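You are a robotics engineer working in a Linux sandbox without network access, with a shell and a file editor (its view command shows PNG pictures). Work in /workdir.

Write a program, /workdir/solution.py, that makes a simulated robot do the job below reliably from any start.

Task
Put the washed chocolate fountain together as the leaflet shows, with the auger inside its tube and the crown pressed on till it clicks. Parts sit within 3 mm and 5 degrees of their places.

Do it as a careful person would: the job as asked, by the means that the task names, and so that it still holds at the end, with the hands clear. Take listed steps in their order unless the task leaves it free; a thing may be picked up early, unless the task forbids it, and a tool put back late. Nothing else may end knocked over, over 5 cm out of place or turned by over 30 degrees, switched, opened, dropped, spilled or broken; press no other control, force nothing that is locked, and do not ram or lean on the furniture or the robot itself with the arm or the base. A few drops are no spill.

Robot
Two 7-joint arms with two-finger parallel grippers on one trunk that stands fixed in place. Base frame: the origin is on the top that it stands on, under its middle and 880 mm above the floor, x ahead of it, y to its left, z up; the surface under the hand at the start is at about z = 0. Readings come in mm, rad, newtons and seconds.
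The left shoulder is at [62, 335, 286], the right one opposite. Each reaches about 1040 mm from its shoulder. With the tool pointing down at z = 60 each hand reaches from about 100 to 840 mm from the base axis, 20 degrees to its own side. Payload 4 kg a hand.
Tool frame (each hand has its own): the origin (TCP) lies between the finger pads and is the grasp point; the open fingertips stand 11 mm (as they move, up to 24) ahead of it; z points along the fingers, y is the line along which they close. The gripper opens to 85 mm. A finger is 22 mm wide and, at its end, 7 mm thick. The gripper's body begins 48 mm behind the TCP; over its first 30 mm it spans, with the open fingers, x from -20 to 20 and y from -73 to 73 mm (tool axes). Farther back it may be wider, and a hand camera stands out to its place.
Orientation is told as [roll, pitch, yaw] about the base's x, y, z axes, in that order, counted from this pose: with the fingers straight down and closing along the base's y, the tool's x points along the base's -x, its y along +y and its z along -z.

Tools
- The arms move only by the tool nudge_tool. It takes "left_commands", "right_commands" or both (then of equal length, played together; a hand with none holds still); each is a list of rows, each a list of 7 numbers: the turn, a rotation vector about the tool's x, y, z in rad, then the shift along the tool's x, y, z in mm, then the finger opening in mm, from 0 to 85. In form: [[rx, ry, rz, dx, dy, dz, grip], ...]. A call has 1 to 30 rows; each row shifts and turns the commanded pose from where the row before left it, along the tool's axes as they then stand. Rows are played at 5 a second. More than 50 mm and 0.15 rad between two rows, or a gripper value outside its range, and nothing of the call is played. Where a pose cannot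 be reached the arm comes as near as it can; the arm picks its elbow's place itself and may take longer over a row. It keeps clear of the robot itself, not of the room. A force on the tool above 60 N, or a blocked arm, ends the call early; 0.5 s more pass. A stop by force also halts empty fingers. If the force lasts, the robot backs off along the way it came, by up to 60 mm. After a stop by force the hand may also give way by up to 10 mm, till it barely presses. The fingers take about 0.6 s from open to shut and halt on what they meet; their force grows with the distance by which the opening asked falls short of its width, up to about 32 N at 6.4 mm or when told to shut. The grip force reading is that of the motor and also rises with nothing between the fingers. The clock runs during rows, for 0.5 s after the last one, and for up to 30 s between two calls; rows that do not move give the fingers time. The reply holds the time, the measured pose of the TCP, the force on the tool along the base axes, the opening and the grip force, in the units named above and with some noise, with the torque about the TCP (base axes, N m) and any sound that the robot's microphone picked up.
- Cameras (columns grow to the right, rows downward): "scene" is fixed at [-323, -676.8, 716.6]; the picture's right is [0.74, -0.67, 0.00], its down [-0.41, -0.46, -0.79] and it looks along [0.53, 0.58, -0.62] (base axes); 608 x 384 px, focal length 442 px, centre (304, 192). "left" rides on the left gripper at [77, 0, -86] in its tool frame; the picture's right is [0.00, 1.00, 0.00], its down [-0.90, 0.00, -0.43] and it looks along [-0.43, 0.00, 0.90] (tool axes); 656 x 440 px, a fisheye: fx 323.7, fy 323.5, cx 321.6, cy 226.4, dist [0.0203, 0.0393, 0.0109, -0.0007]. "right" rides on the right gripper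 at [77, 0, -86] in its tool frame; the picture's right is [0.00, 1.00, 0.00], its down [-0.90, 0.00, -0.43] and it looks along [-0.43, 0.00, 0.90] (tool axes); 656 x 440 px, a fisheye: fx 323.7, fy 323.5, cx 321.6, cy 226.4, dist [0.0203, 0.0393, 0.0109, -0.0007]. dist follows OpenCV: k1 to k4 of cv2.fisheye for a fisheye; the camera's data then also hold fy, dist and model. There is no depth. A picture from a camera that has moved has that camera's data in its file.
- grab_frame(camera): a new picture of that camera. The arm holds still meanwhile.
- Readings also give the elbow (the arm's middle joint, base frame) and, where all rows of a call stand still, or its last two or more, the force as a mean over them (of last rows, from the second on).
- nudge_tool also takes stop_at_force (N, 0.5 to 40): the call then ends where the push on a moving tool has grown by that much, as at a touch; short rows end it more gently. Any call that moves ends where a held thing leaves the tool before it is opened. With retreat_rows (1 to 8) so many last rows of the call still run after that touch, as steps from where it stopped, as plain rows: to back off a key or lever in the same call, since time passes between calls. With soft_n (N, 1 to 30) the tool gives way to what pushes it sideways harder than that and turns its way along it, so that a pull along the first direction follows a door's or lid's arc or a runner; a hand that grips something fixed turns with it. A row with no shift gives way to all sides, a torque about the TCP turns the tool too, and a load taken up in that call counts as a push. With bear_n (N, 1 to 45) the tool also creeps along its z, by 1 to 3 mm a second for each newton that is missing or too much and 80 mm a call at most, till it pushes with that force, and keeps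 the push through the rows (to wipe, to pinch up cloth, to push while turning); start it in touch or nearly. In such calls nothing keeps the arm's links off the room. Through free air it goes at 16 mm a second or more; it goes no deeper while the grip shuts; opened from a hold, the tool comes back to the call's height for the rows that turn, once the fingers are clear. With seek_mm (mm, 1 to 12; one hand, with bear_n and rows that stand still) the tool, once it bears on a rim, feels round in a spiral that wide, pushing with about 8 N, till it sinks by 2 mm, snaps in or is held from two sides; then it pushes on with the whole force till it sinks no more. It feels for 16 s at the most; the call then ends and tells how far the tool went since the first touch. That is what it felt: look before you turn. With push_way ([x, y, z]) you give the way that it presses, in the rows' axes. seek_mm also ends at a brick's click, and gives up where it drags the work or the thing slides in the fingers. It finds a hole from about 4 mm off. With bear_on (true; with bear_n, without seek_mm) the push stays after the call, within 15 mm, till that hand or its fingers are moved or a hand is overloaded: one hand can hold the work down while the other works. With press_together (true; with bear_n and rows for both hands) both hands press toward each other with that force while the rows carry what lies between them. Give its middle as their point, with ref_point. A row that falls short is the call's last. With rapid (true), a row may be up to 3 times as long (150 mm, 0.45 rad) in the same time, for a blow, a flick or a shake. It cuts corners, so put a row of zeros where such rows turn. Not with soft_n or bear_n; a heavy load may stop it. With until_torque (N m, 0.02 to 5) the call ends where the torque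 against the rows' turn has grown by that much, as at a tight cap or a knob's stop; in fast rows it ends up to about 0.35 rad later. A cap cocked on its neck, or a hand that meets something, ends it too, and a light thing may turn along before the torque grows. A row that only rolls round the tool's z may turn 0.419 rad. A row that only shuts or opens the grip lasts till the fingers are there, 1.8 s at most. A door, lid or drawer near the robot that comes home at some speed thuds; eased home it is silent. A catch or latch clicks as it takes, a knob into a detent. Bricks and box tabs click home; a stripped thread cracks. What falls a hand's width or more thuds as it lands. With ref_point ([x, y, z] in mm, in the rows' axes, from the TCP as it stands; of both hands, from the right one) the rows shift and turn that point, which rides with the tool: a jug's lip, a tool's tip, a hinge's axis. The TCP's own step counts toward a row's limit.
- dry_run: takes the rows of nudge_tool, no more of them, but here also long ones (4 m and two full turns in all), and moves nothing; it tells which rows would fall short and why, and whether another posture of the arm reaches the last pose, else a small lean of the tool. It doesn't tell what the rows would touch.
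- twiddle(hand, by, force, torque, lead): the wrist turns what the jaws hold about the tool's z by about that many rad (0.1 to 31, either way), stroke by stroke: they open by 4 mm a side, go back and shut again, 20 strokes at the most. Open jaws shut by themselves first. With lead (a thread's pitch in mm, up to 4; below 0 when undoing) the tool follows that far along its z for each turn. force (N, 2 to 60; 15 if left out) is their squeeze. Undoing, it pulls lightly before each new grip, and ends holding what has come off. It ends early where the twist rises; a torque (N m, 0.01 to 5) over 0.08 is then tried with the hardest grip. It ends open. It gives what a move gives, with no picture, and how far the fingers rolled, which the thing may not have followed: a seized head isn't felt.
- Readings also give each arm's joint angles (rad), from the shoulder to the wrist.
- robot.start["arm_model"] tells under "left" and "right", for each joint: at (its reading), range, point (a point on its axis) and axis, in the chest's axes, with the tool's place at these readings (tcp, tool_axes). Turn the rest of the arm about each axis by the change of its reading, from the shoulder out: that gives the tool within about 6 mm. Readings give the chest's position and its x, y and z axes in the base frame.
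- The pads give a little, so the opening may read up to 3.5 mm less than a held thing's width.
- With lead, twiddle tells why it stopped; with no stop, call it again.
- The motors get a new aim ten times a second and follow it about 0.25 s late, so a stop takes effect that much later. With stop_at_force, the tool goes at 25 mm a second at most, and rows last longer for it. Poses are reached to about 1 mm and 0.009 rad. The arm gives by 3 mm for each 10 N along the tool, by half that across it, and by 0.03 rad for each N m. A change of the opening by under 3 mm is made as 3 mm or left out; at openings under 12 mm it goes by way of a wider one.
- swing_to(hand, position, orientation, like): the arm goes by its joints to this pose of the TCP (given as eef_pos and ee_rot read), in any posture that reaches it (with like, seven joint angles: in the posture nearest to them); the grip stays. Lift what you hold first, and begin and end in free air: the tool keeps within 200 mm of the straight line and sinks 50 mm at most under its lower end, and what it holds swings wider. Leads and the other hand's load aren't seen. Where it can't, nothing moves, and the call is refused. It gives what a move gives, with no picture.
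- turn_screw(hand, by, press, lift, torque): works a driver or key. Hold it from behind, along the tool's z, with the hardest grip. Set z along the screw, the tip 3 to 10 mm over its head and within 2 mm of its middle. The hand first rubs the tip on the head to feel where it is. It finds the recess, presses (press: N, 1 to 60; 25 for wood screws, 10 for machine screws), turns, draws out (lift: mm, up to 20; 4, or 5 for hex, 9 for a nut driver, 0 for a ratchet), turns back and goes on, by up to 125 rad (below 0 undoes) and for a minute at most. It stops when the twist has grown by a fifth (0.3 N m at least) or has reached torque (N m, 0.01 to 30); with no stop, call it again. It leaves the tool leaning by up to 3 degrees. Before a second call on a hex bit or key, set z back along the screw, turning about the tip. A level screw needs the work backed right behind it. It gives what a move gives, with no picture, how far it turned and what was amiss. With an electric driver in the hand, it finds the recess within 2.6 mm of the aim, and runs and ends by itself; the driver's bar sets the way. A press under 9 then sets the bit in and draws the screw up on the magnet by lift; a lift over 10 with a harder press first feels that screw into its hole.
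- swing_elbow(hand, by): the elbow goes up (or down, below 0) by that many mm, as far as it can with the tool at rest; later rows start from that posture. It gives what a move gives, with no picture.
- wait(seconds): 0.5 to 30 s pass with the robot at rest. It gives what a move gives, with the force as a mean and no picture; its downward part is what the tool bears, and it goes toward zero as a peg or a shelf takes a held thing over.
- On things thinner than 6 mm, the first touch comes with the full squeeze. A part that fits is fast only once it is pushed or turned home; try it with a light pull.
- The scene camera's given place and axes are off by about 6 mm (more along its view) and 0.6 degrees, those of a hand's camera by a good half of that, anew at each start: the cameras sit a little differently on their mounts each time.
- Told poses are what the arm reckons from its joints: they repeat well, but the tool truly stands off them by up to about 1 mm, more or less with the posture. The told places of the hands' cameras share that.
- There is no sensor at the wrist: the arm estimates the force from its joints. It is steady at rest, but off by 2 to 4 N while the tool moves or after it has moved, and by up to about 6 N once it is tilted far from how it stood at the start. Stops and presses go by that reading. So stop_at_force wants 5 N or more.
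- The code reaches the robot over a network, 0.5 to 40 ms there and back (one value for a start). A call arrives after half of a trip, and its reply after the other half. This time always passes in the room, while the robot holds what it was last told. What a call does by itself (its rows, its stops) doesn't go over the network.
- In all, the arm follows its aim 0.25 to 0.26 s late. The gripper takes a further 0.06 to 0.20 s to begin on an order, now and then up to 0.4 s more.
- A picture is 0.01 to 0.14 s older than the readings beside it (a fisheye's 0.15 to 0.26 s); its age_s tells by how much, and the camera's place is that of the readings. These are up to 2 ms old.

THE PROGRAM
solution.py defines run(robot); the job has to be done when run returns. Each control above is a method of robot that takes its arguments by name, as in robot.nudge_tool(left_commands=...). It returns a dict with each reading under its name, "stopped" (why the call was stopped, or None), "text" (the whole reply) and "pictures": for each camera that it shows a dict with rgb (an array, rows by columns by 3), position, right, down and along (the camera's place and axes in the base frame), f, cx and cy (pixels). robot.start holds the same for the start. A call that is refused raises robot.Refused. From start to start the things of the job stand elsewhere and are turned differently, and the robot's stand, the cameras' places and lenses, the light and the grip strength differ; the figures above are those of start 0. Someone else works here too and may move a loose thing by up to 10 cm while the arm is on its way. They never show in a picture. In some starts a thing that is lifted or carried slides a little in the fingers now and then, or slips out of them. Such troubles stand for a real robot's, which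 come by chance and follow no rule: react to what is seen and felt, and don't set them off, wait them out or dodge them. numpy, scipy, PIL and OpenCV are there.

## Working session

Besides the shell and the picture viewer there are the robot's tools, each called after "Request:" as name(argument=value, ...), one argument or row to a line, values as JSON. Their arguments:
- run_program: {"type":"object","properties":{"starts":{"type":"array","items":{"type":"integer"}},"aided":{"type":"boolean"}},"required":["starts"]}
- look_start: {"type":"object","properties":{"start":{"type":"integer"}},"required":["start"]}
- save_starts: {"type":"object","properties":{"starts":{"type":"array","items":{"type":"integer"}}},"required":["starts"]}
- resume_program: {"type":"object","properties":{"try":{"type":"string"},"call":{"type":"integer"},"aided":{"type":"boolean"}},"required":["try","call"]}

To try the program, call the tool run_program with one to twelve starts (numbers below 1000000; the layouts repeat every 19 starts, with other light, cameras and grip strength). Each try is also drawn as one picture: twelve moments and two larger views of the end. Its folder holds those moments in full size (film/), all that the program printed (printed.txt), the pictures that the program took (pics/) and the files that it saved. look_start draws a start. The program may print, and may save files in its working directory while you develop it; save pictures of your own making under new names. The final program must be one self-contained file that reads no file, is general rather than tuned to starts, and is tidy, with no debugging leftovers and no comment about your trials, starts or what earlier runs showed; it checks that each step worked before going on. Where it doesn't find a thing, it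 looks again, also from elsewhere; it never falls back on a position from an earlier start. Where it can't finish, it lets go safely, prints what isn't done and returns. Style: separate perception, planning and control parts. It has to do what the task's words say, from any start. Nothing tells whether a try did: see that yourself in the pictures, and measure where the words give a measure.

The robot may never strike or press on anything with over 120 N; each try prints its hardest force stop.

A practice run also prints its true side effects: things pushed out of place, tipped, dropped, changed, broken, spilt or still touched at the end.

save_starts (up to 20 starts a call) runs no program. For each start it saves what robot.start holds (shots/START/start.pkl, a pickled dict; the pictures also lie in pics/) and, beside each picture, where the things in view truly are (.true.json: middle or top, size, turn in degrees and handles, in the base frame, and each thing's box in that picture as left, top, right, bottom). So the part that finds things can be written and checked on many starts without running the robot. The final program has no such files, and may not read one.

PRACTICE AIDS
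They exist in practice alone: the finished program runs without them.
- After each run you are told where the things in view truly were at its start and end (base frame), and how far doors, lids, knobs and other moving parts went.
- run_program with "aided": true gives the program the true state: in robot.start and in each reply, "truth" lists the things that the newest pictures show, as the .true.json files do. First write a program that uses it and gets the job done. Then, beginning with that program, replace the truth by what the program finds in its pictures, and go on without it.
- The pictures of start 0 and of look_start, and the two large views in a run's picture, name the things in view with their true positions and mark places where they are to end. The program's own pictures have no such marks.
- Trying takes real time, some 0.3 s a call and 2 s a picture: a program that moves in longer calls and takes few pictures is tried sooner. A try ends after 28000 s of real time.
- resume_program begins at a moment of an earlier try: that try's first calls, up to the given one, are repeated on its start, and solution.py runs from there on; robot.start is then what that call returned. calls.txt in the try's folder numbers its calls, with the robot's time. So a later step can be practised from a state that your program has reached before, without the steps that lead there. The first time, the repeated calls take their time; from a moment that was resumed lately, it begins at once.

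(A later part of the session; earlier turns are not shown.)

```bash
cd /workdir && ls . src dev runs && wc -l src/*.py && cat src/00_head.py src/10_shapes.py src/11_kit.py
```

```text
.:
build.sh
dev
lib.py
mont.py
pics
runs
shots
solution.py
src
start0
truth.py
v

dev:
base.py
cam.py
crop.py
dbg.py
dims.py
e1.py
e2.py
e3.py
e4.py
e5.py
e6.py
kin0.py
util.py

runs:
002_start0
003_start0
004_start0
005_start10
006_start10
007_start10
008_start6

src:
00_head.py
10_shapes.py
11_kit.py
20_camera.py
40_kin.py
45_plan.py
60_hand.py
   83 src/00_head.py
  115 src/10_shapes.py
   15 src/11_kit.py
  189 src/20_camera.py
  226 src/40_kin.py
   44 src/45_plan.py
  106 src/60_hand.py
  778 total
"""Put a chocolate fountain together with two arms.

The leaflet's order: bowl on the motor base, auger on the drive pin, tube over the auger, then
spacer collar, large, middle and small tier over the tube, and the crown pressed on its top.

Every part is a body of revolution.  Its pose is found by fitting its outline to the edges in the
hand cameras' pictures.  All lengths are in mm, angles in rad, places in the robot's base frame.
"""
import itertools
import time
from dataclasses import dataclass, field, replace

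import cv2
import numpy as np
from scipy.spatial.transform import Rotation

# ======================================================================================
# Geometry
# ======================================================================================

UP = np.array([0.0, 0.0, 1.0])
TOOL_DOWN = np.diag([-1.0, 1.0, -1.0])      # the tool's axes at roll = pitch = yaw = 0


def norm(v):
    return np.sqrt(np.sum(np.square(v), axis=-1))


def unit(v):
    return v / np.maximum(norm(v), 1e-9)[..., None]


def angle_between(a, b):
    return np.arccos(np.clip(np.sum(a * b, axis=-1), -1.0, 1.0))


def turn(vector):
    """Rotation matrices for rotation vectors of any batch shape."""
    vector = np.asarray(vector, float)
    return Rotation.from_rotvec(vector.reshape(-1, 3)).as_matrix().reshape(vector.shape + (3,))


def turn_vector(matrix):
    """Rotation vectors for rotation matrices of any batch shape."""
    return Rotation.from_matrix(matrix.reshape(-1, 3, 3)).as_rotvec().reshape(matrix.shape[:-1])


def transposed(matrix):
    return np.swapaxes(matrix, -1, -2)


def apply(matrix, vector):
    return (matrix @ vector[..., None])[..., 0]


def basis(axis):
    """A frame (columns) whose z is the given axis."""
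    helper = np.where(np.abs(axis[..., :1]) < 0.9, [1.0, 0.0, 0.0], [0.0, 1.0, 0.0])
    y = unit(np.cross(axis, helper))
    return np.stack([np.cross(y, axis), y, axis], axis=-1)


def shortest_turn(a, b):
    """The least rotation that takes direction a to direction b."""
    return turn(unit(np.cross(a, b)) * angle_between(a, b)[..., None])


def heading(azimuth):
    azimuth = np.asarray(azimuth, float)
    return np.stack([np.cos(azimuth), np.sin(azimuth), np.zeros_like(azimuth)], axis=-1)


def tool_axes(toward, up, lean):
    """Tool frame that points against `up`, leant by `lean` to `toward`, the camera's side."""
    c, s = np.cos(lean)[..., None], np.sin(lean)[..., None]
    x, z = toward * c + up * s, toward * s - up * c
    return np.stack([x, np.cross(z, x), z], axis=-1)


def fingertip(opening):
    """How far the fingertips stand ahead of the TCP; the fingers swing on 57 mm links."""
    return np.sqrt(57.15 ** 2 - (np.asarray(opening) / 2 - 5.3) ** 2) - 33.0


# ======================================================================================
# The parts
# ======================================================================================

UNSEEN, ROUND, SHARP = 0, 1, 2      # how a corner of a section shows in a picture


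class Shape:
    """A body of revolution, given by its section: (radius, height, look), counter-clockwise."""

    CELL, BORDER = 0.25, 12.0

    def __init__(self, name, section, **traits):
        self.name = name
        self.__dict__.update(traits)
        table = np.array(section, float)
        self.corners, self.looks = table[:, :2], table[:, 2].astype(int)
        self.sides = np.roll(self.corners, -1, axis=0) - self.corners
        self.normals = unit(self.sides[:, ::-1] * [1, -1])
        self.radius, self.height = self.corners.max(axis=0)
        size = np.ceil([(self.height + 2 * self.BORDER) / self.CELL,
                        (self.radius + self.BORDER) / self.CELL]).astype(int)
        solid = np.zeros(size, np.uint8)
        outline = np.round((self.corners + [0, self.BORDER]) / self.CELL).astype(np.int32)
        cv2.fillPoly(solid, [outline], 1)
        self.field = self.CELL * (cv2.distanceTransform(1 - solid, cv2.DIST_L2, 5)
                                  - cv2.distanceTransform(solid, cv2.DIST_L2, 5))

    def distance(self, r, z):
        """Signed distance from the body, at radius r and height z of its own frame."""
        inner_r = np.minimum(r, self.radius + self.BORDER - 1)
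        inner_z = np.clip(z, 1 - self.BORDER, self.height + self.BORDER - 1)
        near = self.field[((inner_z + self.BORDER) / self.CELL + 0.5).astype(int),
                          (inner_r / self.CELL + 0.5).astype(int)]
        beyond = np.hypot(np.maximum(r - self.radius, 0), np.maximum(np.maximum(-z, z - self.height), 0))
        return np.where((r == inner_r) & (z == inner_z), near,
                        np.maximum(beyond, np.hypot(near, np.hypot(r - inner_r, z - inner_z))))

    def hides(self, points, eye):
        """Whether the body lies between each point and the eye (all in its own frame)."""
        way = unit(eye - points)
        travelled = np.full(len(points), 0.8)
        hidden = np.zeros(len(points), bool)
        for _ in range(36):
            p = points + way * travelled[:, None]
            gap = self.distance(np.hypot(p[:, 0], p[:, 1]), p[:, 2])
            hidden |= gap < -0.55
            travelled += np.maximum(gap, 0.7 + 0.03 * travelled)
        return hidden

    def edges(self, eye, spacing):
        """Points and tangents of the edges that the eye sees, and the corner that each is of."""
        eye_r, eye_azimuth = np.hypot(eye[0], eye[1]), np.arctan2(eye[1], eye[0])
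        points, tangents, labels = [], [], []
        for i in np.flatnonzero(self.looks):
            r, z = self.corners[i]
            azimuth = np.linspace(0, 2 * np.pi, int(np.clip(6.3 * r / spacing, 12, 110)), endpoint=False)
            out = eye_r * np.cos(azimuth - eye_azimuth) - r
            before, after = (n[0] * out + n[1] * (eye[2] - z) > 0 for n in self.normals[[i - 1, i]])
            azimuth = azimuth[before | after if self.looks[i] == SHARP else before != after]
            points.append(r * heading(azimuth) + z * UP)
            tangents.append(heading(azimuth + np.pi / 2))
            labels.append(np.full(len(azimuth), i))
        for i in np.flatnonzero((self.normals[:, 0] > 0.5) & (norm(self.sides) > 5)):
            (r, z), (n_r, n_z) = self.corners[i], self.normals[i]
            cosine = (r - n_z * (eye[2] - z) / n_r) / max(eye_r, 1e-6)
            if abs(cosine) >= 1:
                continue
            seen_length = norm(self.sides[i]) * eye_r / norm(eye - z * UP)
            count = max(1, int(seen_length / spacing))
            line = self.corners[i] + ((np.arange(count) + 0.5) / count)[:, None] * self.sides[i]
            for out in heading(eye_azimuth + np.arccos(cosine) * np.array([1, -1])):
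                points.append(line[:, :1] * out + line[:, 1:] * UP)
                tangents.append(np.tile(unit(self.sides[i, 0] * out + self.sides[i, 1] * UP), (count, 1)))
                labels.append(np.full(count, len(self.corners) + i))
        points, tangents, labels = map(np.concatenate, (points, tangents, labels))
        seen = ~self.hides(points, eye)
        return points[seen], tangents[seen], labels[seen]


@dataclass
class Body:
    """A part at a pose: the middle of its foot and its axis."""
    shape: Shape
    foot: np.ndarray
    axis: np.ndarray = field(default_factory=UP.copy)
    score: float = 0.0

    def at(self, height):
        return self.foot + self.axis * height

    @property
    def middle(self):
        return self.at(self.shape.height / 2)

    @property
    def top(self):
        return self.at(self.shape.height)

    @property
    def tilt(self):
        return float(angle_between(self.axis, UP))

    def local(self, points):
        return (points - self.foot) @ basis(self.axis)

    def distance(self, points):
        offset = points - self.foot
        z = offset @ self.axis
        return self.shape.distance(np.sqrt(np.maximum(np.sum(offset * offset, axis=-1) - z * z, 0)), z)

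    def moved(self, rotation, shift):
        return replace(self, foot=rotation @ self.foot + shift, axis=rotation @ self.axis)


def tier(name, rim, shoulder):
    return Shape(name, [(17.3, 0, UNSEEN), (rim, 0, SHARP), (shoulder, 8, SHARP), (21, 19, SHARP),
                        (21, 30, SHARP), (17.3, 30, SHARP)])


BASE = Shape("motor base", [(0, 0, UNSEEN), (70, 0, ROUND), (66, 51, ROUND), (62, 55, ROUND), (8, 55, SHARP),
                            (8, 60, SHARP), (4, 60, UNSEEN), (4, 80, SHARP), (0, 80, UNSEEN)])
BOWL = Shape("bowl", [(8.5, 0, UNSEEN), (52, 0, UNSEEN), (77, 20, UNSEEN), (84, 32, SHARP), (82, 32, UNSEEN), (75, 22, SHARP), (50, 4, SHARP),
                      (21, 4, SHARP), (21, 20, SHARP), (17.3, 20, SHARP), (17.3, 4, UNSEEN), (8.5, 4, SHARP)])
AUGER = Shape("auger", [(0, 0, UNSEEN), (12, 0, SHARP), (12, 115, ROUND), (7.3, 120, UNSEEN), (7.3, 135, SHARP), (0, 135, UNSEEN)])
TUBE = Shape("tube", [(13.5, 0, SHARP), (16.3, 0, SHARP), (16.3, 142, SHARP), (13.5, 142, SHARP)])
COLLAR = Shape("spacer collar", [(17.3, 0, SHARP), (21, 0, SHARP), (21, 20, SHARP), (17.3, 20, SHARP)])
LARGE, MIDDLE, SMALL = tier("large tier", 60, 56), tier("middle tier", 48, 43), tier("small tier", 36, 30)
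CROWN = Shape("crown", [(17, 0, UNSEEN), (21, 0, SHARP), (21, 12, UNSEEN), (25, 19, ROUND), (25, 23, SHARP), (22.5, 23, SHARP), (12.7, 14, SHARP), (12.7, 12, UNSEEN), (17, 12, UNSEEN)])
```

```bash
cd /workdir && cat src/20_camera.py src/40_kin.py
```

```text
# ======================================================================================
# Perception: pictures and the fitting of outlines
# ======================================================================================

class Mount:
    """How a hand's camera truly sits, against its told place: shift and turn in its own axes."""

    SPREAD = np.array([3.0, 3.0, 3.0, 0.006, 0.006, 0.006])

    def __init__(self):
        self.error = np.zeros(6)


class Shot:
    """One picture of a hand's camera, with the pose and opening of that hand."""

    def __init__(self, picture, mount, tcp, axes, opening):
        self.picture, self.mount, self.tcp, self.axes = picture, mount, tcp, axes
        self.told_axes = np.column_stack([picture[k] for k in ("right", "down", "along")])
        self.told_eye = np.asarray(picture["position"], float)
        self.rgb = cv2.GaussianBlur(np.asarray(picture["rgb"], np.float32), (0, 0), 0.7)
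        self.grad_u = cv2.Scharr(self.rgb, -1, 1, 0, scale=1 / 32)
        self.grad_v = cv2.Scharr(self.rgb, -1, 0, 1, scale=1 / 32)
        grain = np.percentile(np.sqrt(np.mean(self.grad_u ** 2 + self.grad_v ** 2, axis=2)), 30)
        self.faint = 1.1 * grain + 0.012 * cv2.GaussianBlur(self.rgb.mean(axis=2), (0, 0), 2.0)
        self.free = self._free_of_fingers(opening)

    @property
    def frame(self):
        return self.told_axes @ cv2.Rodrigues(self.mount.error[3:])[0]

    @property
    def eye(self):
        return self.told_eye + self.told_axes @ self.mount.error[:3]

    def project(self, points):
        """Pixels of points in the base frame, through the fisheye lens."""
        p = (points - self.eye.astype(points.dtype)) @ self.frame.astype(points.dtype)
        r = np.maximum(np.hypot(p[..., 0], p[..., 1]), 1e-6)
        theta = np.arctan2(r, p[..., 2])
        square = np.minimum(theta * theta, 2.5)
        k1, k2, k3, k4 = map(float, self.picture["dist"])
        scale = theta * (1 + square * (k1 + square * (k2 + square * (k3 + square * k4)))) / r
        return np.stack([self.picture["cx"] + self.picture["f"] * p[..., 0] * scale,
                         self.picture["cy"] + self.picture["fy"] * p[..., 1] * scale], axis=-1)

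    def _free_of_fingers(self, opening):
        free = np.zeros(self.rgb.shape[:2], np.uint8)
        free[3:-3, 3:-3] = 1
        half, tip = opening / 2, fingertip(opening)
        blocks = [((-12, 12), (half - 1, half + 9), (tip - 40, tip + 1)),
                  ((-11, 11), (half, half + 15), (tip - 40, tip - 12)),
                  ((-19, 19), (half - 3, half + 30), (tip - 62, tip - 38)),
                  ((-19, 19), (half + 10, half / 2 + 56), (-70, tip - 52)),
                  ((-21, 21), (0, 73), (-75, -47))]
        for (xs, ys, zs), sign in itertools.product(blocks, (1, -1)):
            corners = np.array(list(itertools.product(xs, np.linspace(*ys, 4) * sign, zs)), float)
            pixels = self.project(self.tcp + corners @ self.axes.T)
            cv2.fillConvexPoly(free, cv2.convexHull(np.round(pixels).astype(np.int32)), 0)
        return cv2.erode(free, np.ones((5, 5), np.uint8)).astype(bool)

    def index(self, pixels):
        rows, columns = self.free.shape
        return (np.clip(pixels[..., 1] + 0.5, 0, rows - 1).astype(np.int32),
                np.clip(pixels[..., 0] + 0.5, 0, columns - 1).astype(np.int32))

    def shows(self, points):
        return self.free[self.index(self.project(points))]

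    def edges_across(self, pixels, normals, reach):
        """Offsets along each normal, and the strength (0 to 1) of the edge that peaks at each."""
        steps = np.arange(-reach - 0.5, reach + 0.6, 0.5)
        where = (pixels[:, None] + steps[:, None] * normals[:, None]).astype(np.float32)
        g_u, g_v, faint = (cv2.remap(image, where, None, cv2.INTER_CUBIC)
                           for image in (self.grad_u, self.grad_v, self.faint))
        n_u, n_v = normals[:, 0, None, None], normals[:, 1, None, None]
        across = np.sqrt(np.mean((g_u * n_u + g_v * n_v) ** 2, axis=2))
        along = np.sqrt(np.mean((g_v * n_u - g_u * n_v) ** 2, axis=2))
        left, mid, right = across[:, :-2], across[:, 1:-1], across[:, 2:]
        peak = (mid >= left) & (mid > right)
        offset = steps[1:-1] + 0.25 * (right - left) / np.maximum(2 * mid - left - right, 1e-6) * peak
        contrast = (mid / np.maximum(faint[:, 1:-1], 0.1)) ** 2
        aligned = 1 / (1 + (along[:, 1:-1] / (0.4 * mid + 1e-6)) ** 4)
        return offset, peak * aligned * contrast / (contrast + 3.0)


class Sighting:
    """The edge points of one body that one picture should show."""

    def __init__(self, body, shot, others=()):
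        self.shot = shot
        range_ = norm(body.middle - shot.eye)
        self.points, self.tangents, self.labels = body.shape.edges(body.local(shot.eye), range_ / 110)
        world = body.foot + self.points @ basis(body.axis).T
        seen = shot.shows(world)
        for other in others:
            if seen.any() and norm(np.cross(other.middle - shot.eye, unit(body.middle - shot.eye))) < 190:
                seen &= ~other.shape.hides(other.local(world), other.local(shot.eye))
        self.points, self.tangents, self.labels = self.points[seen], self.tangents[seen], self.labels[seen]
        self.share = float(seen.mean()) if len(seen) else 0.0

    def match(self, body, shift, blur):
        """For each point: its place, how its pixel crosses the edge as it moves, miss, weight."""
        frame = basis(body.axis)
        world = body.foot + self.points @ frame.T - shift
        pixels = self.shot.project(world)
        slope = np.stack([self.shot.project(world + 0.1 * e) - pixels for e in np.eye(3)], axis=-1) / 0.1
        along = unit(apply(slope, self.tangents @ frame.T))
        normals = along[:, ::-1] * [1, -1]
        offset, strength = self.shot.edges_across(pixels, normals, np.ceil(2.5 * blur))
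        pull = strength * np.exp(-0.5 * (offset / blur) ** 2)
        total = pull.sum(axis=1)
        miss = (pull * offset).sum(axis=1) / np.maximum(total, 1e-6)
        return world, apply(transposed(slope), normals), miss, pull.max(axis=1)


def near(body, sideways, upward, tilt):
    """A prior that holds a body near its present pose, with these standard deviations."""
    spread = np.array([sideways, sideways, upward])
    return lambda b: np.r_[(b.middle - body.middle) / spread, (b.axis - body.axis) / tilt]


def nudged(body, step):
    """The body shifted by step[:3] and turned about its middle by step[3:]."""
    axis = unit(body.axis + basis(body.axis)[:, :2] @ step[3:5])
    return replace(body, foot=body.middle + step[:3] - axis * body.shape.height / 2, axis=axis)


FINE = (1.6, 1.3, 1.0, 1.0, 0.8, 0.8)
COARSE = (4.0, 3.5, 3.0, 2.5, 2.0) + FINE


def fit(bodies, priors, shots, blurs=COARSE, others=(), calibrate=False):
    """Fit the bodies' outlines to the edges in the shots; with calibrate, the cameras' mounts too.

    Each shot but the last may stand off its told place a little, as the arm's readings do.
    Returns the bodies, each with the share of its edges that were found as its score.
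    """
    bodies = list(bodies)
    mounts = list({id(s.mount): s.mount for s in shots}.values()) if calibrate else []
    first_shot = 5 * len(bodies)
    first_mount = first_shot + 3 * len(shots)
    size = first_mount + 6 * len(mounts)
    shifts = np.zeros((len(shots), 3))
    play = np.repeat([0.5] * (len(shots) - 1) + [0.5 if calibrate else 0.01], 3)
    for round_, blur in enumerate(blurs):
        if round_ % 4 == 0:
            sightings = [(i, j, Sighting(body, shot, [*others, *bodies[:i], *bodies[i + 1:]]))
                         for i, body in enumerate(bodies) for j, shot in enumerate(shots)
                         if angle_between(unit(body.middle - shot.eye), shot.frame[:, 2]) < 1.2]
            sightings = [entry for entry in sightings if len(entry[2].points) >= 8]
        normal, gradient = np.zeros((size, size)), np.zeros(size)
        found, expected = np.zeros(len(bodies)), np.zeros(len(bodies))

        def add(columns, jacobian, miss, weight):
            weighted = jacobian.T * weight
            normal[np.ix_(columns, columns)] += weighted @ jacobian
            gradient[columns] += weighted @ miss

        for i, j, sighting in sightings:
            body, shot = bodies[i], shots[j]
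            world, slope, miss, weight = sighting.match(body, shifts[j], blur)
            lever = np.cross(world - body.middle, slope)
            blocks = [slope, lever @ np.cross(body.axis, basis(body.axis)[:, :2].T).T, -slope]
            columns = [*range(5 * i, 5 * i + 5), *range(first_shot + 3 * j, first_shot + 3 * j + 3)]
            if calibrate:
                blocks += [-slope @ shot.frame, -np.cross(world - shot.eye, slope) @ shot.frame]
                k = first_mount + 6 * mounts.index(shot.mount)
                columns += range(k, k + 6)
            add(columns, np.hstack(blocks), miss, weight / (1.0 + blur ** 2))
            found[i] += weight.sum()
            expected[i] += len(weight)
        for i, (body, prior) in enumerate(zip(bodies, priors)):
            value = prior(body)
            jacobian = np.column_stack([prior(nudged(body, 1e-4 * e)) - value for e in np.eye(5)]) / 1e-4
            add(list(range(5 * i, 5 * i + 5)), jacobian, -value, 1.0)
        add(list(range(first_shot, first_mount)), np.eye(len(play)), -shifts.ravel(), play ** -2)
        for k, mount in enumerate(mounts):
            add(list(range(first_mount + 6 * k, first_mount + 6 * k + 6)), np.eye(6), -mount.error,
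                Mount.SPREAD ** -2)
        step = np.linalg.solve(normal + 1e-6 * np.eye(size), gradient)
        bodies = [replace(nudged(body, step[5 * i:5 * i + 5]), score=found[i] / (expected[i] + 12))
                  for i, body in enumerate(bodies)]
        shifts += step[first_shot:first_mount].reshape(-1, 3)
        for k, mount in enumerate(mounts):
            mount.error = mount.error + step[first_mount + 6 * k:first_mount + 6 * k + 6]
    return bodies


# ======================================================================================
# Planning: arms, clearances and ways
# ======================================================================================

class Chain:
    """The kinematics of one arm, for batches of postures."""

    def __init__(self, model, chest, chest_axes):
        self.at = np.array(model["at"])
        self.limits = np.array(model["range"])
        self.points = chest + np.array(model["point"]) @ chest_axes
        self.axes = unit(np.array(model["axis"]) @ chest_axes)
        self.tcp = chest + np.array(model["tcp"]) @ chest_axes
        self.tool = Rotation.from_matrix((np.array(model["tool_axes"]) @ chest_axes).T).as_matrix()
        self.cross = transposed(np.cross(self.axes[:, None], np.eye(3)))
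        tcp, self.upright_tool, points, axes = self.forward(np.zeros(7))
        self.signs = np.sign(axes[:, 1] + axes[:, 2])
        self.shoulder = points[1]
        self.upper, self.fore, self.hand = np.diff([*points[[1, 3, 5], 2], tcp[2]])

    def forward(self, q):
        """TCP, tool axes, and a point and the axis of each joint."""
        rotation = np.broadcast_to(np.eye(3), q.shape[:-1] + (3, 3))
        shift = np.zeros(q.shape[:-1] + (3,))
        points, axes = [], []
        for i in range(7):
            points.append(rotation @ self.points[i] + shift)
            axes.append(rotation @ self.axes[i])
            a, k = (q[..., i] - self.at[i])[..., None, None], self.cross[i]
            rotation = rotation @ (np.eye(3) + np.sin(a) * k + (1 - np.cos(a)) * (k @ k))
            shift = points[-1] - rotation @ self.points[i]
        return rotation @ self.tcp + shift, rotation @ self.tool, np.stack(points, -2), np.stack(axes, -2)

    def follow(self, q, tcp, tool, rounds=2):
        """Go toward a pose by least joint motion, as the arm does.  Gives the posture and the miss."""
        for _ in range(rounds):
            now, now_tool, points, axes = self.forward(q)
            twist = np.cross(transposed(now_tool), transposed(tool)).sum(axis=-2) / 2
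            miss = np.concatenate([(tcp - now) / 1000, twist], axis=-1)
            columns = np.concatenate([np.cross(axes, now[..., None, :] - points) / 1000, axes], axis=-1)
            pull = np.linalg.solve(transposed(columns) @ columns + 2e-5 * np.eye(6), miss[..., None])
            q = q + np.clip((columns @ pull)[..., 0], -0.4, 0.4)
        return q, 1000 * norm(miss[..., :3]) + 300 * norm(miss[..., 3:])

    def postures(self, tcp, tool):
        """Postures for each pose, over elbow swivels and both wrist bends: (pose index, q)."""
        grid = np.array(list(itertools.product(range(len(tcp)), np.radians([0, -22, 22, -45, 45]), (1, -1))))
        index, swivel, bend = grid[:, 0].astype(int), grid[:, 1:2], grid[:, 2]
        reach = tcp[index] - self.hand * tool[index, :, 2] - self.shoulder
        length = norm(reach)[:, None]
        usable = (length[:, 0] > 245) & (length[:, 0] < self.upper + self.fore - 15)
        index, swivel, bend, reach, length = (a[usable] for a in (index, swivel, bend, reach, length))
        if not len(index):
            return index, np.zeros((0, 7))
        way = reach / length
        across = unit(np.cross(UP, way))
        along = (self.upper ** 2 - self.fore ** 2 + length ** 2) / (2 * length)
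        out = np.cross(way, across) * np.cos(swivel) + across * np.sin(swivel)
        upper = unit(way * along + out * np.sqrt(self.upper ** 2 - along ** 2))
        fore = unit(reach - self.upper * upper)
        hinge = unit(np.cross(upper, fore))
        upper_frame, fore_frame = (np.stack([np.cross(hinge, z), hinge, z], axis=-1) for z in (upper, fore))
        ahead, behind = (self._zyz(upper_frame, np.full(len(index), s)) for s in (1, -1))
        wound = [np.abs(a[:, [0, 2]]).max(axis=1, keepdims=True) for a in (ahead, behind)]
        wrist = self._zyz(transposed(fore_frame) @ tool[index] @ self.upright_tool.T, bend)
        q = np.column_stack([np.where(wound[0] <= wound[1], ahead, behind), angle_between(upper, fore), wrist])
        q, miss = self.follow(q * self.signs, tcp[index], tool[index], 4)
        good = (miss < 1) & (self.strain(q) < np.inf)
        return index[good], q[good]

    @staticmethod
    def _zyz(m, sign):
        return np.column_stack([np.arctan2(sign * m[:, 1, 2], sign * m[:, 0, 2]),
                                sign * np.arccos(np.clip(m[:, 2, 2], -1, 1)),
                                np.arctan2(sign * m[:, 2, 1], -sign * m[:, 2, 0])])

    def strain(self, q):
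        """How awkward a posture is: near a joint's end or a straight wrist.  Infinite if too near."""
        room = np.minimum(q - self.limits[:, 0], self.limits[:, 1] - q)
        room = room - [0.35, 0.3, 0.35, 0.04, 0.35, 0.15, 0.35]
        cost = np.sum(np.maximum(1 - room / [0.6, 0.4, 0.6, 0.2, 0.6, 0.3, 0.6], 0) ** 2, axis=-1)
        cost = cost + 1.5 * np.maximum(1 - np.abs(q[..., 5]) / 0.5, 0) ** 2
        return np.where((room > 0).all(axis=-1), cost, np.inf)


def hand_balls(opening):
    """Balls (x, y, z, radius) in the tool frame that cover a hand.  The first eight are its pads."""
    half, tip = opening / 2, float(fingertip(opening))
    pads = [(x, half + 4, tip - back, 4.5) for x in (-6.5, 6.5) for back in (4.5, 14)]
    links = [(0, half + 9, tip - 30, 11), (0, half + 14, tip - 50, 16), (0, half / 2 + 36, -58, 16),
             (0, 14, -70, 22), (48, 24, -168, 28)]
    middle = [(0, 0, -108, 42), (80, 0, -94, 20), (52, 0, -112, 14), (0, 0, -155, 46), (0, 0, -205, 46),
              (0, 0, -255, 46)]
    paired = [(x, s * y, z, r) for x, y, z, r in pads + links for s in (1, -1)]
    return np.array(paired + middle)


def load_balls(body):
    """Balls that cover a body, in the frame that its pose is given in."""
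    radius, height = body.shape.radius, body.shape.height
    if height > 2 * radius:
        centres = [body.at(h) for h in np.linspace(radius, height - radius, 7)]
        return np.column_stack([centres, np.full(7, radius)])
    ring = heading(np.arange(12) * np.pi / 6) * (radius - height / 2) @ basis(body.axis).T + body.middle
    return np.column_stack([np.vstack([ring, body.middle]), np.full(13, height / 2)])


def placed_balls(balls, tcp, tool):
    centres = tcp[..., None, :] + balls[:, :3] @ transposed(tool)
    return np.concatenate([centres, np.broadcast_to(balls[:, 3:], centres.shape[:-1] + (1,))], axis=-1)


def arm_balls(points):
    """Balls that cover an arm from its wrist to its shoulder, for its joints' points."""
    shoulder, elbow, wrist = (points[..., i, None, :] for i in (1, 3, 5))
    centres = np.concatenate([wrist + (elbow - wrist) * np.linspace(0, 1, 5)[:, None],
                              elbow + (shoulder - elbow) * np.linspace(0.2, 0.8, 4)[:, None]], axis=-2)
    radii = np.array([52, 46, 46, 50, 62, 55, 55, 55, 55.0])[:, None]
    return np.concatenate([centres, np.broadcast_to(radii, centres.shape[:-1] + (1,))], axis=-1)


def rod_distance(points, a, b):
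    a, way = np.asarray(a, float), np.asarray(b, float) - a
    share = np.clip(np.sum((points - a) * way, axis=-1) / np.sum(way * way, axis=-1), 0, 1)
    return norm(points - a - share[..., None] * way)


class Room:
    """What one arm has to keep clear of: furniture, the robot itself and the parts."""

    SHELF_FRONT, SHELF_UNDERSIDE = 345.0, 510.0      # the wall shelf, at the nearest it may be
    LEAFLET_FOOT, LEAFLET_SLOPE = 470.0, 0.73
    CROWDED_FROM = 340.0                             # crockery may stand on the counter behind this
    ABOVE_ALL = 165.0                                # nothing loose near the parts is taller

    def __init__(self, chain, bodies, other_arm):
        self.chain, self.bodies, self.other_arm = chain, list(bodies), other_arm

    def without(self, shape):
        return Room(self.chain, [b for b in self.bodies if b.shape is not shape], self.other_arm)

    def parts_gap(self, balls):
        gap = np.full(balls.shape[:-2], np.inf)
        for body in self.bodies:
            gap = np.minimum(gap, (body.distance(balls[..., :3]) - balls[..., 3]).min(axis=-1))
        return gap

    def gap(self, q, balls, floor=0.0):
        """The least clearance of the arm and of these balls on its tool."""
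        tcp, tool, points, _ = self.chain.forward(q)
        on_tool = placed_balls(balls, tcp, tool)
        every = np.concatenate([on_tool, arm_balls(points)], axis=-2)
        centres, (x, _, z, radii) = every[..., :3], np.moveaxis(every, -1, 0)
        fixed = [z - floor,
                 np.hypot(np.maximum(self.SHELF_FRONT - x, 0), np.maximum(self.SHELF_UNDERSIDE - z, 0)),
                 (self.LEAFLET_FOOT + self.LEAFLET_SLOPE * z - x) / np.hypot(1, self.LEAFLET_SLOPE),
                 rod_distance(centres, (0, 0, 0), (0, 0, 100)) - 85,
                 rod_distance(centres, (0, 0, 100), (-200, 0, 1000)) - 40]
        gaps = [(np.minimum.reduce(fixed) - radii).min(axis=-1), self.parts_gap(on_tool)]
        shoulder = self.chain.shoulder
        for a, b in ((shoulder * [1, 1, 0], shoulder), (shoulder * [1, -1, 0], shoulder * [1, -1, 1]),
                     (shoulder, points[..., 3, None, :])):
            gaps.append((rod_distance(on_tool[..., :3], a, b) - 55 - on_tool[..., 3]).min(axis=-1))
        big = every[..., np.r_[balls[:, 3] > 15, np.ones(9, bool)], :]
        for *centre, radius in self.other_arm:
            gaps.append((norm(big[..., :3] - centre) - big[..., 3]).min(axis=-1) - radius - 15)
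        return np.minimum.reduce(gaps)

    def crowding(self, on_tool):
        """How far the hand reaches, low down, into the crowded back of the counter."""
        x, _, z, radii = np.moveaxis(on_tool, -1, 0)
        return np.maximum(np.minimum(x + radii - self.CROWDED_FROM, self.ABOVE_ALL + radii - z), 0).max(axis=-1)

    def route(self, start, goal, balls):
        """Postures that lead by straight joint moves from start to goal, high over the counter."""
        floor = self.ABOVE_ALL - 15
        least = min(15.0, *(self.gap(np.array([start, goal]), balls, floor) - 3))

        def clear(a, b):
            shares = np.linspace(0, 1, 3 + int(np.abs(b - a).sum(axis=-1).max() / 0.25))[1:-1, None, None]
            return self.gap(a + (b - a) * shares, balls, floor).min(axis=0) > least

        if clear(start[None], goal[None])[0]:
            return [goal]
        random = np.random.default_rng(0)
        for spread in (0.25, 0.5, 0.9):
            vias = start + (goal - start) * random.uniform(0, 1, (500, 1)) + random.normal(0, spread, (500, 7))
            vias = vias[self.chain.strain(vias) < np.inf]
            vias = vias[self.gap(vias, balls, floor) > 25]
            vias = vias[np.argsort(norm(vias - start) + norm(vias - goal))][:80]
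            if not len(vias):
                continue
            reached, leads_on = clear(start[None], vias), clear(vias, goal[None])
            if (reached & leads_on).any():
                return [vias[reached & leads_on][0], goal]
            pairs = np.array(list(itertools.product(vias[reached][:8], vias[leads_on][:8])))
            linked = clear(pairs[:, 0], pairs[:, 1]) if len(pairs) else np.zeros(0, bool)
            if linked.any():
                return [*pairs[linked][0], goal]
        return None


def steps_between(a, b, length=25.0, angle=0.13):
    """Poses from a to b (each a batch of TCPs and tool axes), straight and evenly turning."""
    twist = turn_vector(transposed(a[1]) @ b[1])
    count = max(1, int(np.ceil(max(norm(b[0] - a[0]).max() / length, norm(twist).max() / angle))))
    return [(a[0] + (b[0] - a[0]) * k / count, a[1] @ turn(twist * k / count)) for k in range(1, count + 1)]


def rehearse(chain, q, poses):
    """Play straight moves through the poses from postures q.  Gives each leg's postures, and a cost."""
    now, legs, worst, travel = chain.forward(q)[:2], [], np.zeros(len(q)), np.zeros(len(q))
    for pose in poses:
        leg = []
        for step in steps_between(now, pose, 30.0, 0.2):
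            before = q
            q, miss = chain.follow(q, *step)
            travel += norm(q - before)
            lost = (miss > 12) | (np.abs(q - before).max(axis=1) > 0.55)
            worst = np.where(lost, np.inf, np.maximum(worst, chain.strain(q)))
            leg.append(q)
        legs.append(np.array(leg))
        now = pose
    return legs, worst + 0.15 * travel
```

```bash
cd /workdir && cat src/45_plan.py src/60_hand.py dev/dbg.py dev/util.py dev/dims.py build.sh; cat dev/e6.py
```

```text
CAMERA_PLACE = np.array([77.0, 0.0, -86.0])      # in the tool frame
CAMERA_PITCH = 0.444                             # the camera looks this far toward the fingers


def plan_view(room, start, balls, target, distance, azimuth=None, slant=0.15):
    """A route to a posture whose camera sees the target from this distance.

    The line of sight is about `slant` off the vertical; `azimuth` is where the camera's side of
    the hand should point.
    """
    grid = np.array(list(itertools.product(np.radians(np.arange(-180, 180, 15)), np.radians([0, 20, 40, 60]),
                                           (-0.25, -0.05, 0.15))))
    toward, lean, in_picture = grid.T
    tool = tool_axes(heading(toward), UP, lean)
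    sight = CAMERA_PITCH + in_picture
    ray = np.column_stack([-np.sin(sight), np.zeros(len(grid)), np.cos(sight)])
    tcp = target - apply(tool, CAMERA_PLACE + distance * ray)
    cost = 4 * np.abs(np.abs(lean - sight) - slant) + np.abs(in_picture + 0.1)
    if azimuth is not None:
        cost += 2 * angle_between(heading(toward), heading(azimuth))
    index, q = room.chain.postures(tcp, tool)
    cost = cost[index] + room.chain.strain(q) + 0.25 * norm(q - start)
    q = q[np.argsort(cost)][:400]
    for goal in q[room.gap(q, balls, Room.ABOVE_ALL - 25) > 12][:6]:
        route = room.route(start, goal, balls)
        if route:
            return route
    return None


def plan_parking(room, start, balls):
    """A route to a posture at the arm's own end of the counter, out of the other arm's way."""
    side = np.sign(room.chain.shoulder[1])
    toward = np.radians(np.arange(-180, 180, 30))
    tcp = np.tile([215.0, 610.0 * side, 290.0], (len(toward), 1))
    _, q = room.chain.postures(tcp, tool_axes(heading(toward), UP, np.zeros(len(toward))))
    q = q[np.argsort(room.chain.strain(q) + 0.4 * norm(q - start))]
    for goal in q[room.gap(q, balls) > 15][:4]:
        route = room.route(start, goal, balls)
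        if route:
            return route
    return None


# ======================================================================================
# Control
# ======================================================================================

class Trouble(Exception):
    """A step did not go as planned; the job looks again and tries it anew."""


class Hand:
    """One arm with its gripper and camera."""

    def __init__(self, robot, side):
        self.robot, self.side = robot, side
        start = robot.start
        self.chain = Chain(start["arm_model"][side], np.array(start["chest position"]),
                           np.array(start["chest axes"]))
        self.mount = Mount()
        self._read(start)
        self.grip = float(np.clip(self.opening, 0, 85))

    def _read(self, reply):
        self.reply = reply
        self.tcp = np.array(reply[self.side + "_eef_pos"], float)
        self.tool = Rotation.from_euler("xyz", reply[self.side + "_ee_rot"]).as_matrix() @ TOOL_DOWN
        self.q = np.array(reply[self.side + "_joint angles"], float)
        self.force = np.array(reply[self.side + "_contact_force"], float)
        self.opening = float(reply[self.side + "_opening"])

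    @property
    def balls(self):
        return hand_balls(self.opening)

    def outline(self):
        """Balls that cover the whole arm as it stands."""
        on_tool = placed_balls(self.balls, self.tcp, self.tool)
        return np.vstack([on_tool[on_tool[:, 3] > 15], arm_balls(self.chain.forward(self.q)[2])])

    def rows(self, poses, length=40.0, angle=0.13):
        rows, now = [], (self.tcp, self.tool)
        for pose in poses:
            for step in steps_between(now, pose, length, angle):
                twist, shift = turn_vector(now[1].T @ step[1]), now[1].T @ (step[0] - now[0])
                rows.append([*map(float, twist), *map(float, shift), self.grip])
                now = step
        return rows

    def play(self, rows, **options):
        """Play rows; gives why they were stopped, or None."""
        for first in range(0, len(rows), 30):
            self._read(self.robot.nudge_tool(**{self.side + "_commands": rows[first:first + 30]}, **options))
            if self.reply["stopped"]:
                return self.reply["stopped"]
        return None

    def move(self, *poses, length=40.0):
        """Straight moves through free air."""
        stopped = self.play(self.rows(poses, length))
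        if stopped:
            raise Trouble(f"the {self.side} hand was stopped: {stopped}")
        if norm(self.tcp - poses[-1][0]) > 12:
            raise Trouble(f"the {self.side} hand fell short of its aim")

    def settle(self, tcp, tool, within=0.45):
        """Go to a pose and take out what friction in the joints leaves over."""
        self.move((tcp, tool), length=20.0)
        for _ in range(3):
            if norm((self.tcp - tcp) * [1, 1, 0.4]) < within and norm(turn_vector(self.tool.T @ tool)) < 0.007:
                break
            self.move((tcp, tool))

    def feel(self, shift, force):
        """Shift slowly till the tool meets something with this force; gives whether it did."""
        stopped = self.play(self.rows([(self.tcp + shift, self.tool)], 5.0), stop_at_force=force)
        if stopped and "changed by as much" not in stopped:
            raise Trouble(f"the {self.side} hand was stopped: {stopped}")
        return bool(stopped)

        self.grip = float(opening)
        self.play([[0.0] * 6 + [self.grip]] * 2)

    def swing(self, route):
        """Go by the joints through the postures of a route, in short swings that keep to it."""
        for goal in route:
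            start = self.q
            count = int(np.ceil((np.abs(goal - start) / [1.5, 0.8, 1.5, 0.8, 1.5, 1.0, 3.0]).max()))
            for q in np.linspace(start, goal, count + 1)[1:]:
                tcp, tool = self.chain.forward(q)[:2]
                angles = Rotation.from_matrix(tool @ TOOL_DOWN).as_euler("xyz")
                try:
                    self._read(self.robot.swing_to(hand=self.side, position=tcp.tolist(),
                                                   orientation=angles.tolist(), like=q.tolist()))
                except self.robot.Refused as refusal:
                    raise Trouble(f"the {self.side} arm refused a swing: {refusal}") from None
                if self.reply["stopped"]:
                    raise Trouble(f"the {self.side} arm was stopped: {self.reply['stopped']}")

    def shoot(self):
        """A picture from the hand's camera, once the arm has come to rest."""
        time.sleep(0.35)
        reply = self.robot.grab_frame(camera=self.side)
        if self.side + "_eef_pos" in reply:
            self._read(reply)
        return Shot(reply["pictures"][self.side], self.mount, self.tcp, self.tool, self.opening)


import pickle
np.set_printoptions(precision=2,suppress=True,linewidth=200)
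_n=[0]
_shoot=Hand.shoot
def _dshoot(self):
    s=_shoot(self); _n[0]+=1
    pickle.dump(dict(picture=s.picture,side=self.side,tcp=self.tcp,tool=self.tool,opening=self.opening,q=self.q,mount=self.mount.error.copy(),truth=self.reply.get('truth'),time=self.reply.get('time_s')),open(f'shot{_n[0]:03d}.pkl','wb'))
    print(f'   [shot {_n[0]} {self.side} t={self.reply.get("time_s")}]')
    return s
Hand.shoot=_dshoot
def notes(reply):
    return [l[:150] for l in reply['text'].split('\n') if not any(l.startswith(k) for k in ('left_','right_','chest','time_s','hardest press','stops so far')) and 'allow a turn' not in l and 'changed by as much' not in l]
_read=Hand._read
def _dread(self,reply):
    _read(self,reply)
    n=[l for l in notes(reply) if 'picture' not in l and l.strip()]
    if n: print('   !',reply.get('time_s'),n)
Hand._read=_dread
import sys; sys.path.insert(0,'/workdir'); sys.path.insert(0,'/workdir/dev')
import pickle,glob,json
from lib import *
import lib
from mont import mont
import truth as TR
np.set_printoptions(precision=2,suppress=True,linewidth=200)
NAMES={'fountain motor base':BASE,'fountain bowl':BOWL,'fountain auger':AUGER,'fountain tube':TUBE,'spacer collar':COLLAR,'large fountain tier':LARGE,'middle fountain tier':MIDDLE,'small fountain tier':SMALL,'fountain crown':CROWN}
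def load(f): return pickle.load(open(f,'rb'))
def tbody(t):
    sh=NAMES[t['name']]; c=np.array(t['centre'],float)
    ax=UP.copy()
    if t['tilt']>60:
        a=np.radians(t['yaw']-90); tl=np.radians(t['tilt']); ax=heading(a)*np.sin(tl)+UP*np.cos(tl)
    b=Body(sh,c-ax*sh.height/2,ax)
    if t['tilt']==0: b.foot[2]=t['foot_top_z'][0]
    return b
def overlay(shot,bodies,centre=None,half=None,size=400,others=(),raw=False):
    img=np.ascontiguousarray(shot.picture['rgb'][...,::-1])
    if centre is None: u0=np.zeros(2); k=size/img.shape[1]; out=cv2.resize(img,None,fx=k,fy=k,interpolation=cv2.INTER_CUBIC); off=(k-1)/2
    else:
        c=shot.project(np.array(centre,float)); h=half*324/norm(centre-shot.eye); k=size/(2*h); u0=c-h; off=0
        out=cv2.warpAffine(img,np.array([[k,0,-u0[0]*k],[0,k,-u0[1]*k]]),(size,size),flags=cv2.INTER_CUBIC)
    if not raw:
      for b in bodies:
        s=Sighting(b,shot,[o for o in list(bodies)+list(others) if o is not b])
        if len(s.points)==0: continue
        w,_,miss,wt=s.match(b,np.zeros(3),0.8)
        for p,q in zip((shot.project(w)-u0)*k+off,wt):
            cv2.circle(out,(int(p[0]*8),int(p[1]*8)),8,(0,255,0) if q>0.35 else (255,0,255),-1,cv2.LINE_AA,3)
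    return out
from util import *
T=TR.things(0)
M={'left':Mount(),'right':Mount()}
shots={'left':[],'right':[]}
for f in sorted(glob.glob('runs/003_start0/*.pkl')):
    p=load(f); side='right' if any(k in f for k in('bowl','auger','tube')) else 'left'
    s=Shot(p,M[side],p['tcp'],p['R'],85); s.name=f.split('/')[-1][:-4]; shots[side].append(s)
B={n:tbody(T[n]) for n in NAMES}
res={}
for side,names in (('left',['fountain motor base','spacer collar','large fountain tier','middle fountain tier','small fountain tier','fountain crown']),('right',['fountain bowl','fountain tube','fountain auger','fountain motor base'])):
    bs=[B[n] for n in names]; pr=[near(b,0.4,0.2,0.002 if b.shape is not TUBE else 0.01) for b in bs]
    t=time.time(); out=fit(bs,pr,shots[side],(6,6,5,5)+COARSE,calibrate=True); print(time.time()-t,M[side].error*[1,1,1,57,57,57])
    for n,b,o in zip(names,bs,out): print(n,o.foot-b.foot,round(o.score,2)); res[side,n]=o
if __name__=='__main__':
  ims=[]
  for (side,n),b in res.items():
    if side=='right' and 'base' in n: continue
    ss=[s for s in shots[side] if s.name[:-1]==n.replace(' ','_')]
    for s in ss[-2:]: ims.append(overlay(s,[b],b.middle,max(b.shape.radius,b.shape.height/2)*1.25,310))
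  mont(ims,'v/a.png',6)
#!/bin/sh
cd /workdir; cat src/*.py > lib.py
def run(robot):
    T={t['name']:t for t in robot.start['truth']}
    H={s:Hand(robot,s) for s in ('left','right')}
    def room(h): return Room(h.chain,[],H['left' if h.side=='right' else 'right'].outline())
    def go(h,route):
        t=time.time(); t0=h.reply['time_s']; q0=h.q
        h.swing(route); print(h.side,'legs',len(route),'dq',np.abs(route[-1]-q0).max().round(2),'qerr',h.q-route[-1],'perr',h.tcp-h.chain.forward(route[-1])[0],'sim',round(h.reply['time_s']-t0,1),'wall',round(time.time()-t,1))
    for h in H.values():
        if h.tcp[0]>270: h.move((np.r_[270,h.tcp[1:]],h.tool))
        go(h,plan_parking(room(h),h.q,h.balls))
    Room.ABOVE_ALL=80
    for side,names in (('left',['fountain motor base','fountain crown','small fountain tier','spacer collar','large fountain tier','middle fountain tier']),('right',['fountain motor base','fountain bowl','fountain auger','fountain tube'])):
        h=H[side]
        for n in names:
            c=np.array(T[n]['centre'],float); tall=c[2]>50
            for az,sl,d in ((-1.5,0.1,230),(0,0.6,240),(1.5,0.6,240)):
                if tall: d+=60
                r=room(h); r.bodies=[Body(s,np.array(T[k]['centre'])-[0,0,s.height/2]) for k,s in (('fountain auger',AUGER),('fountain tube',TUBE),('fountain motor base',BASE))]
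                t=time.time(); route=plan_view(r,h.q,h.balls,c,d,az,sl); print(n,'plan',round(time.time()-t,2))
                if route is None: print('none'); continue
                try: go(h,route)
                except Trouble as e: print(e); continue
                h.shoot()
        Room.ABOVE_ALL=80
        go(h,plan_parking(r,h.q,h.balls))
    print(h.reply.keys())
```

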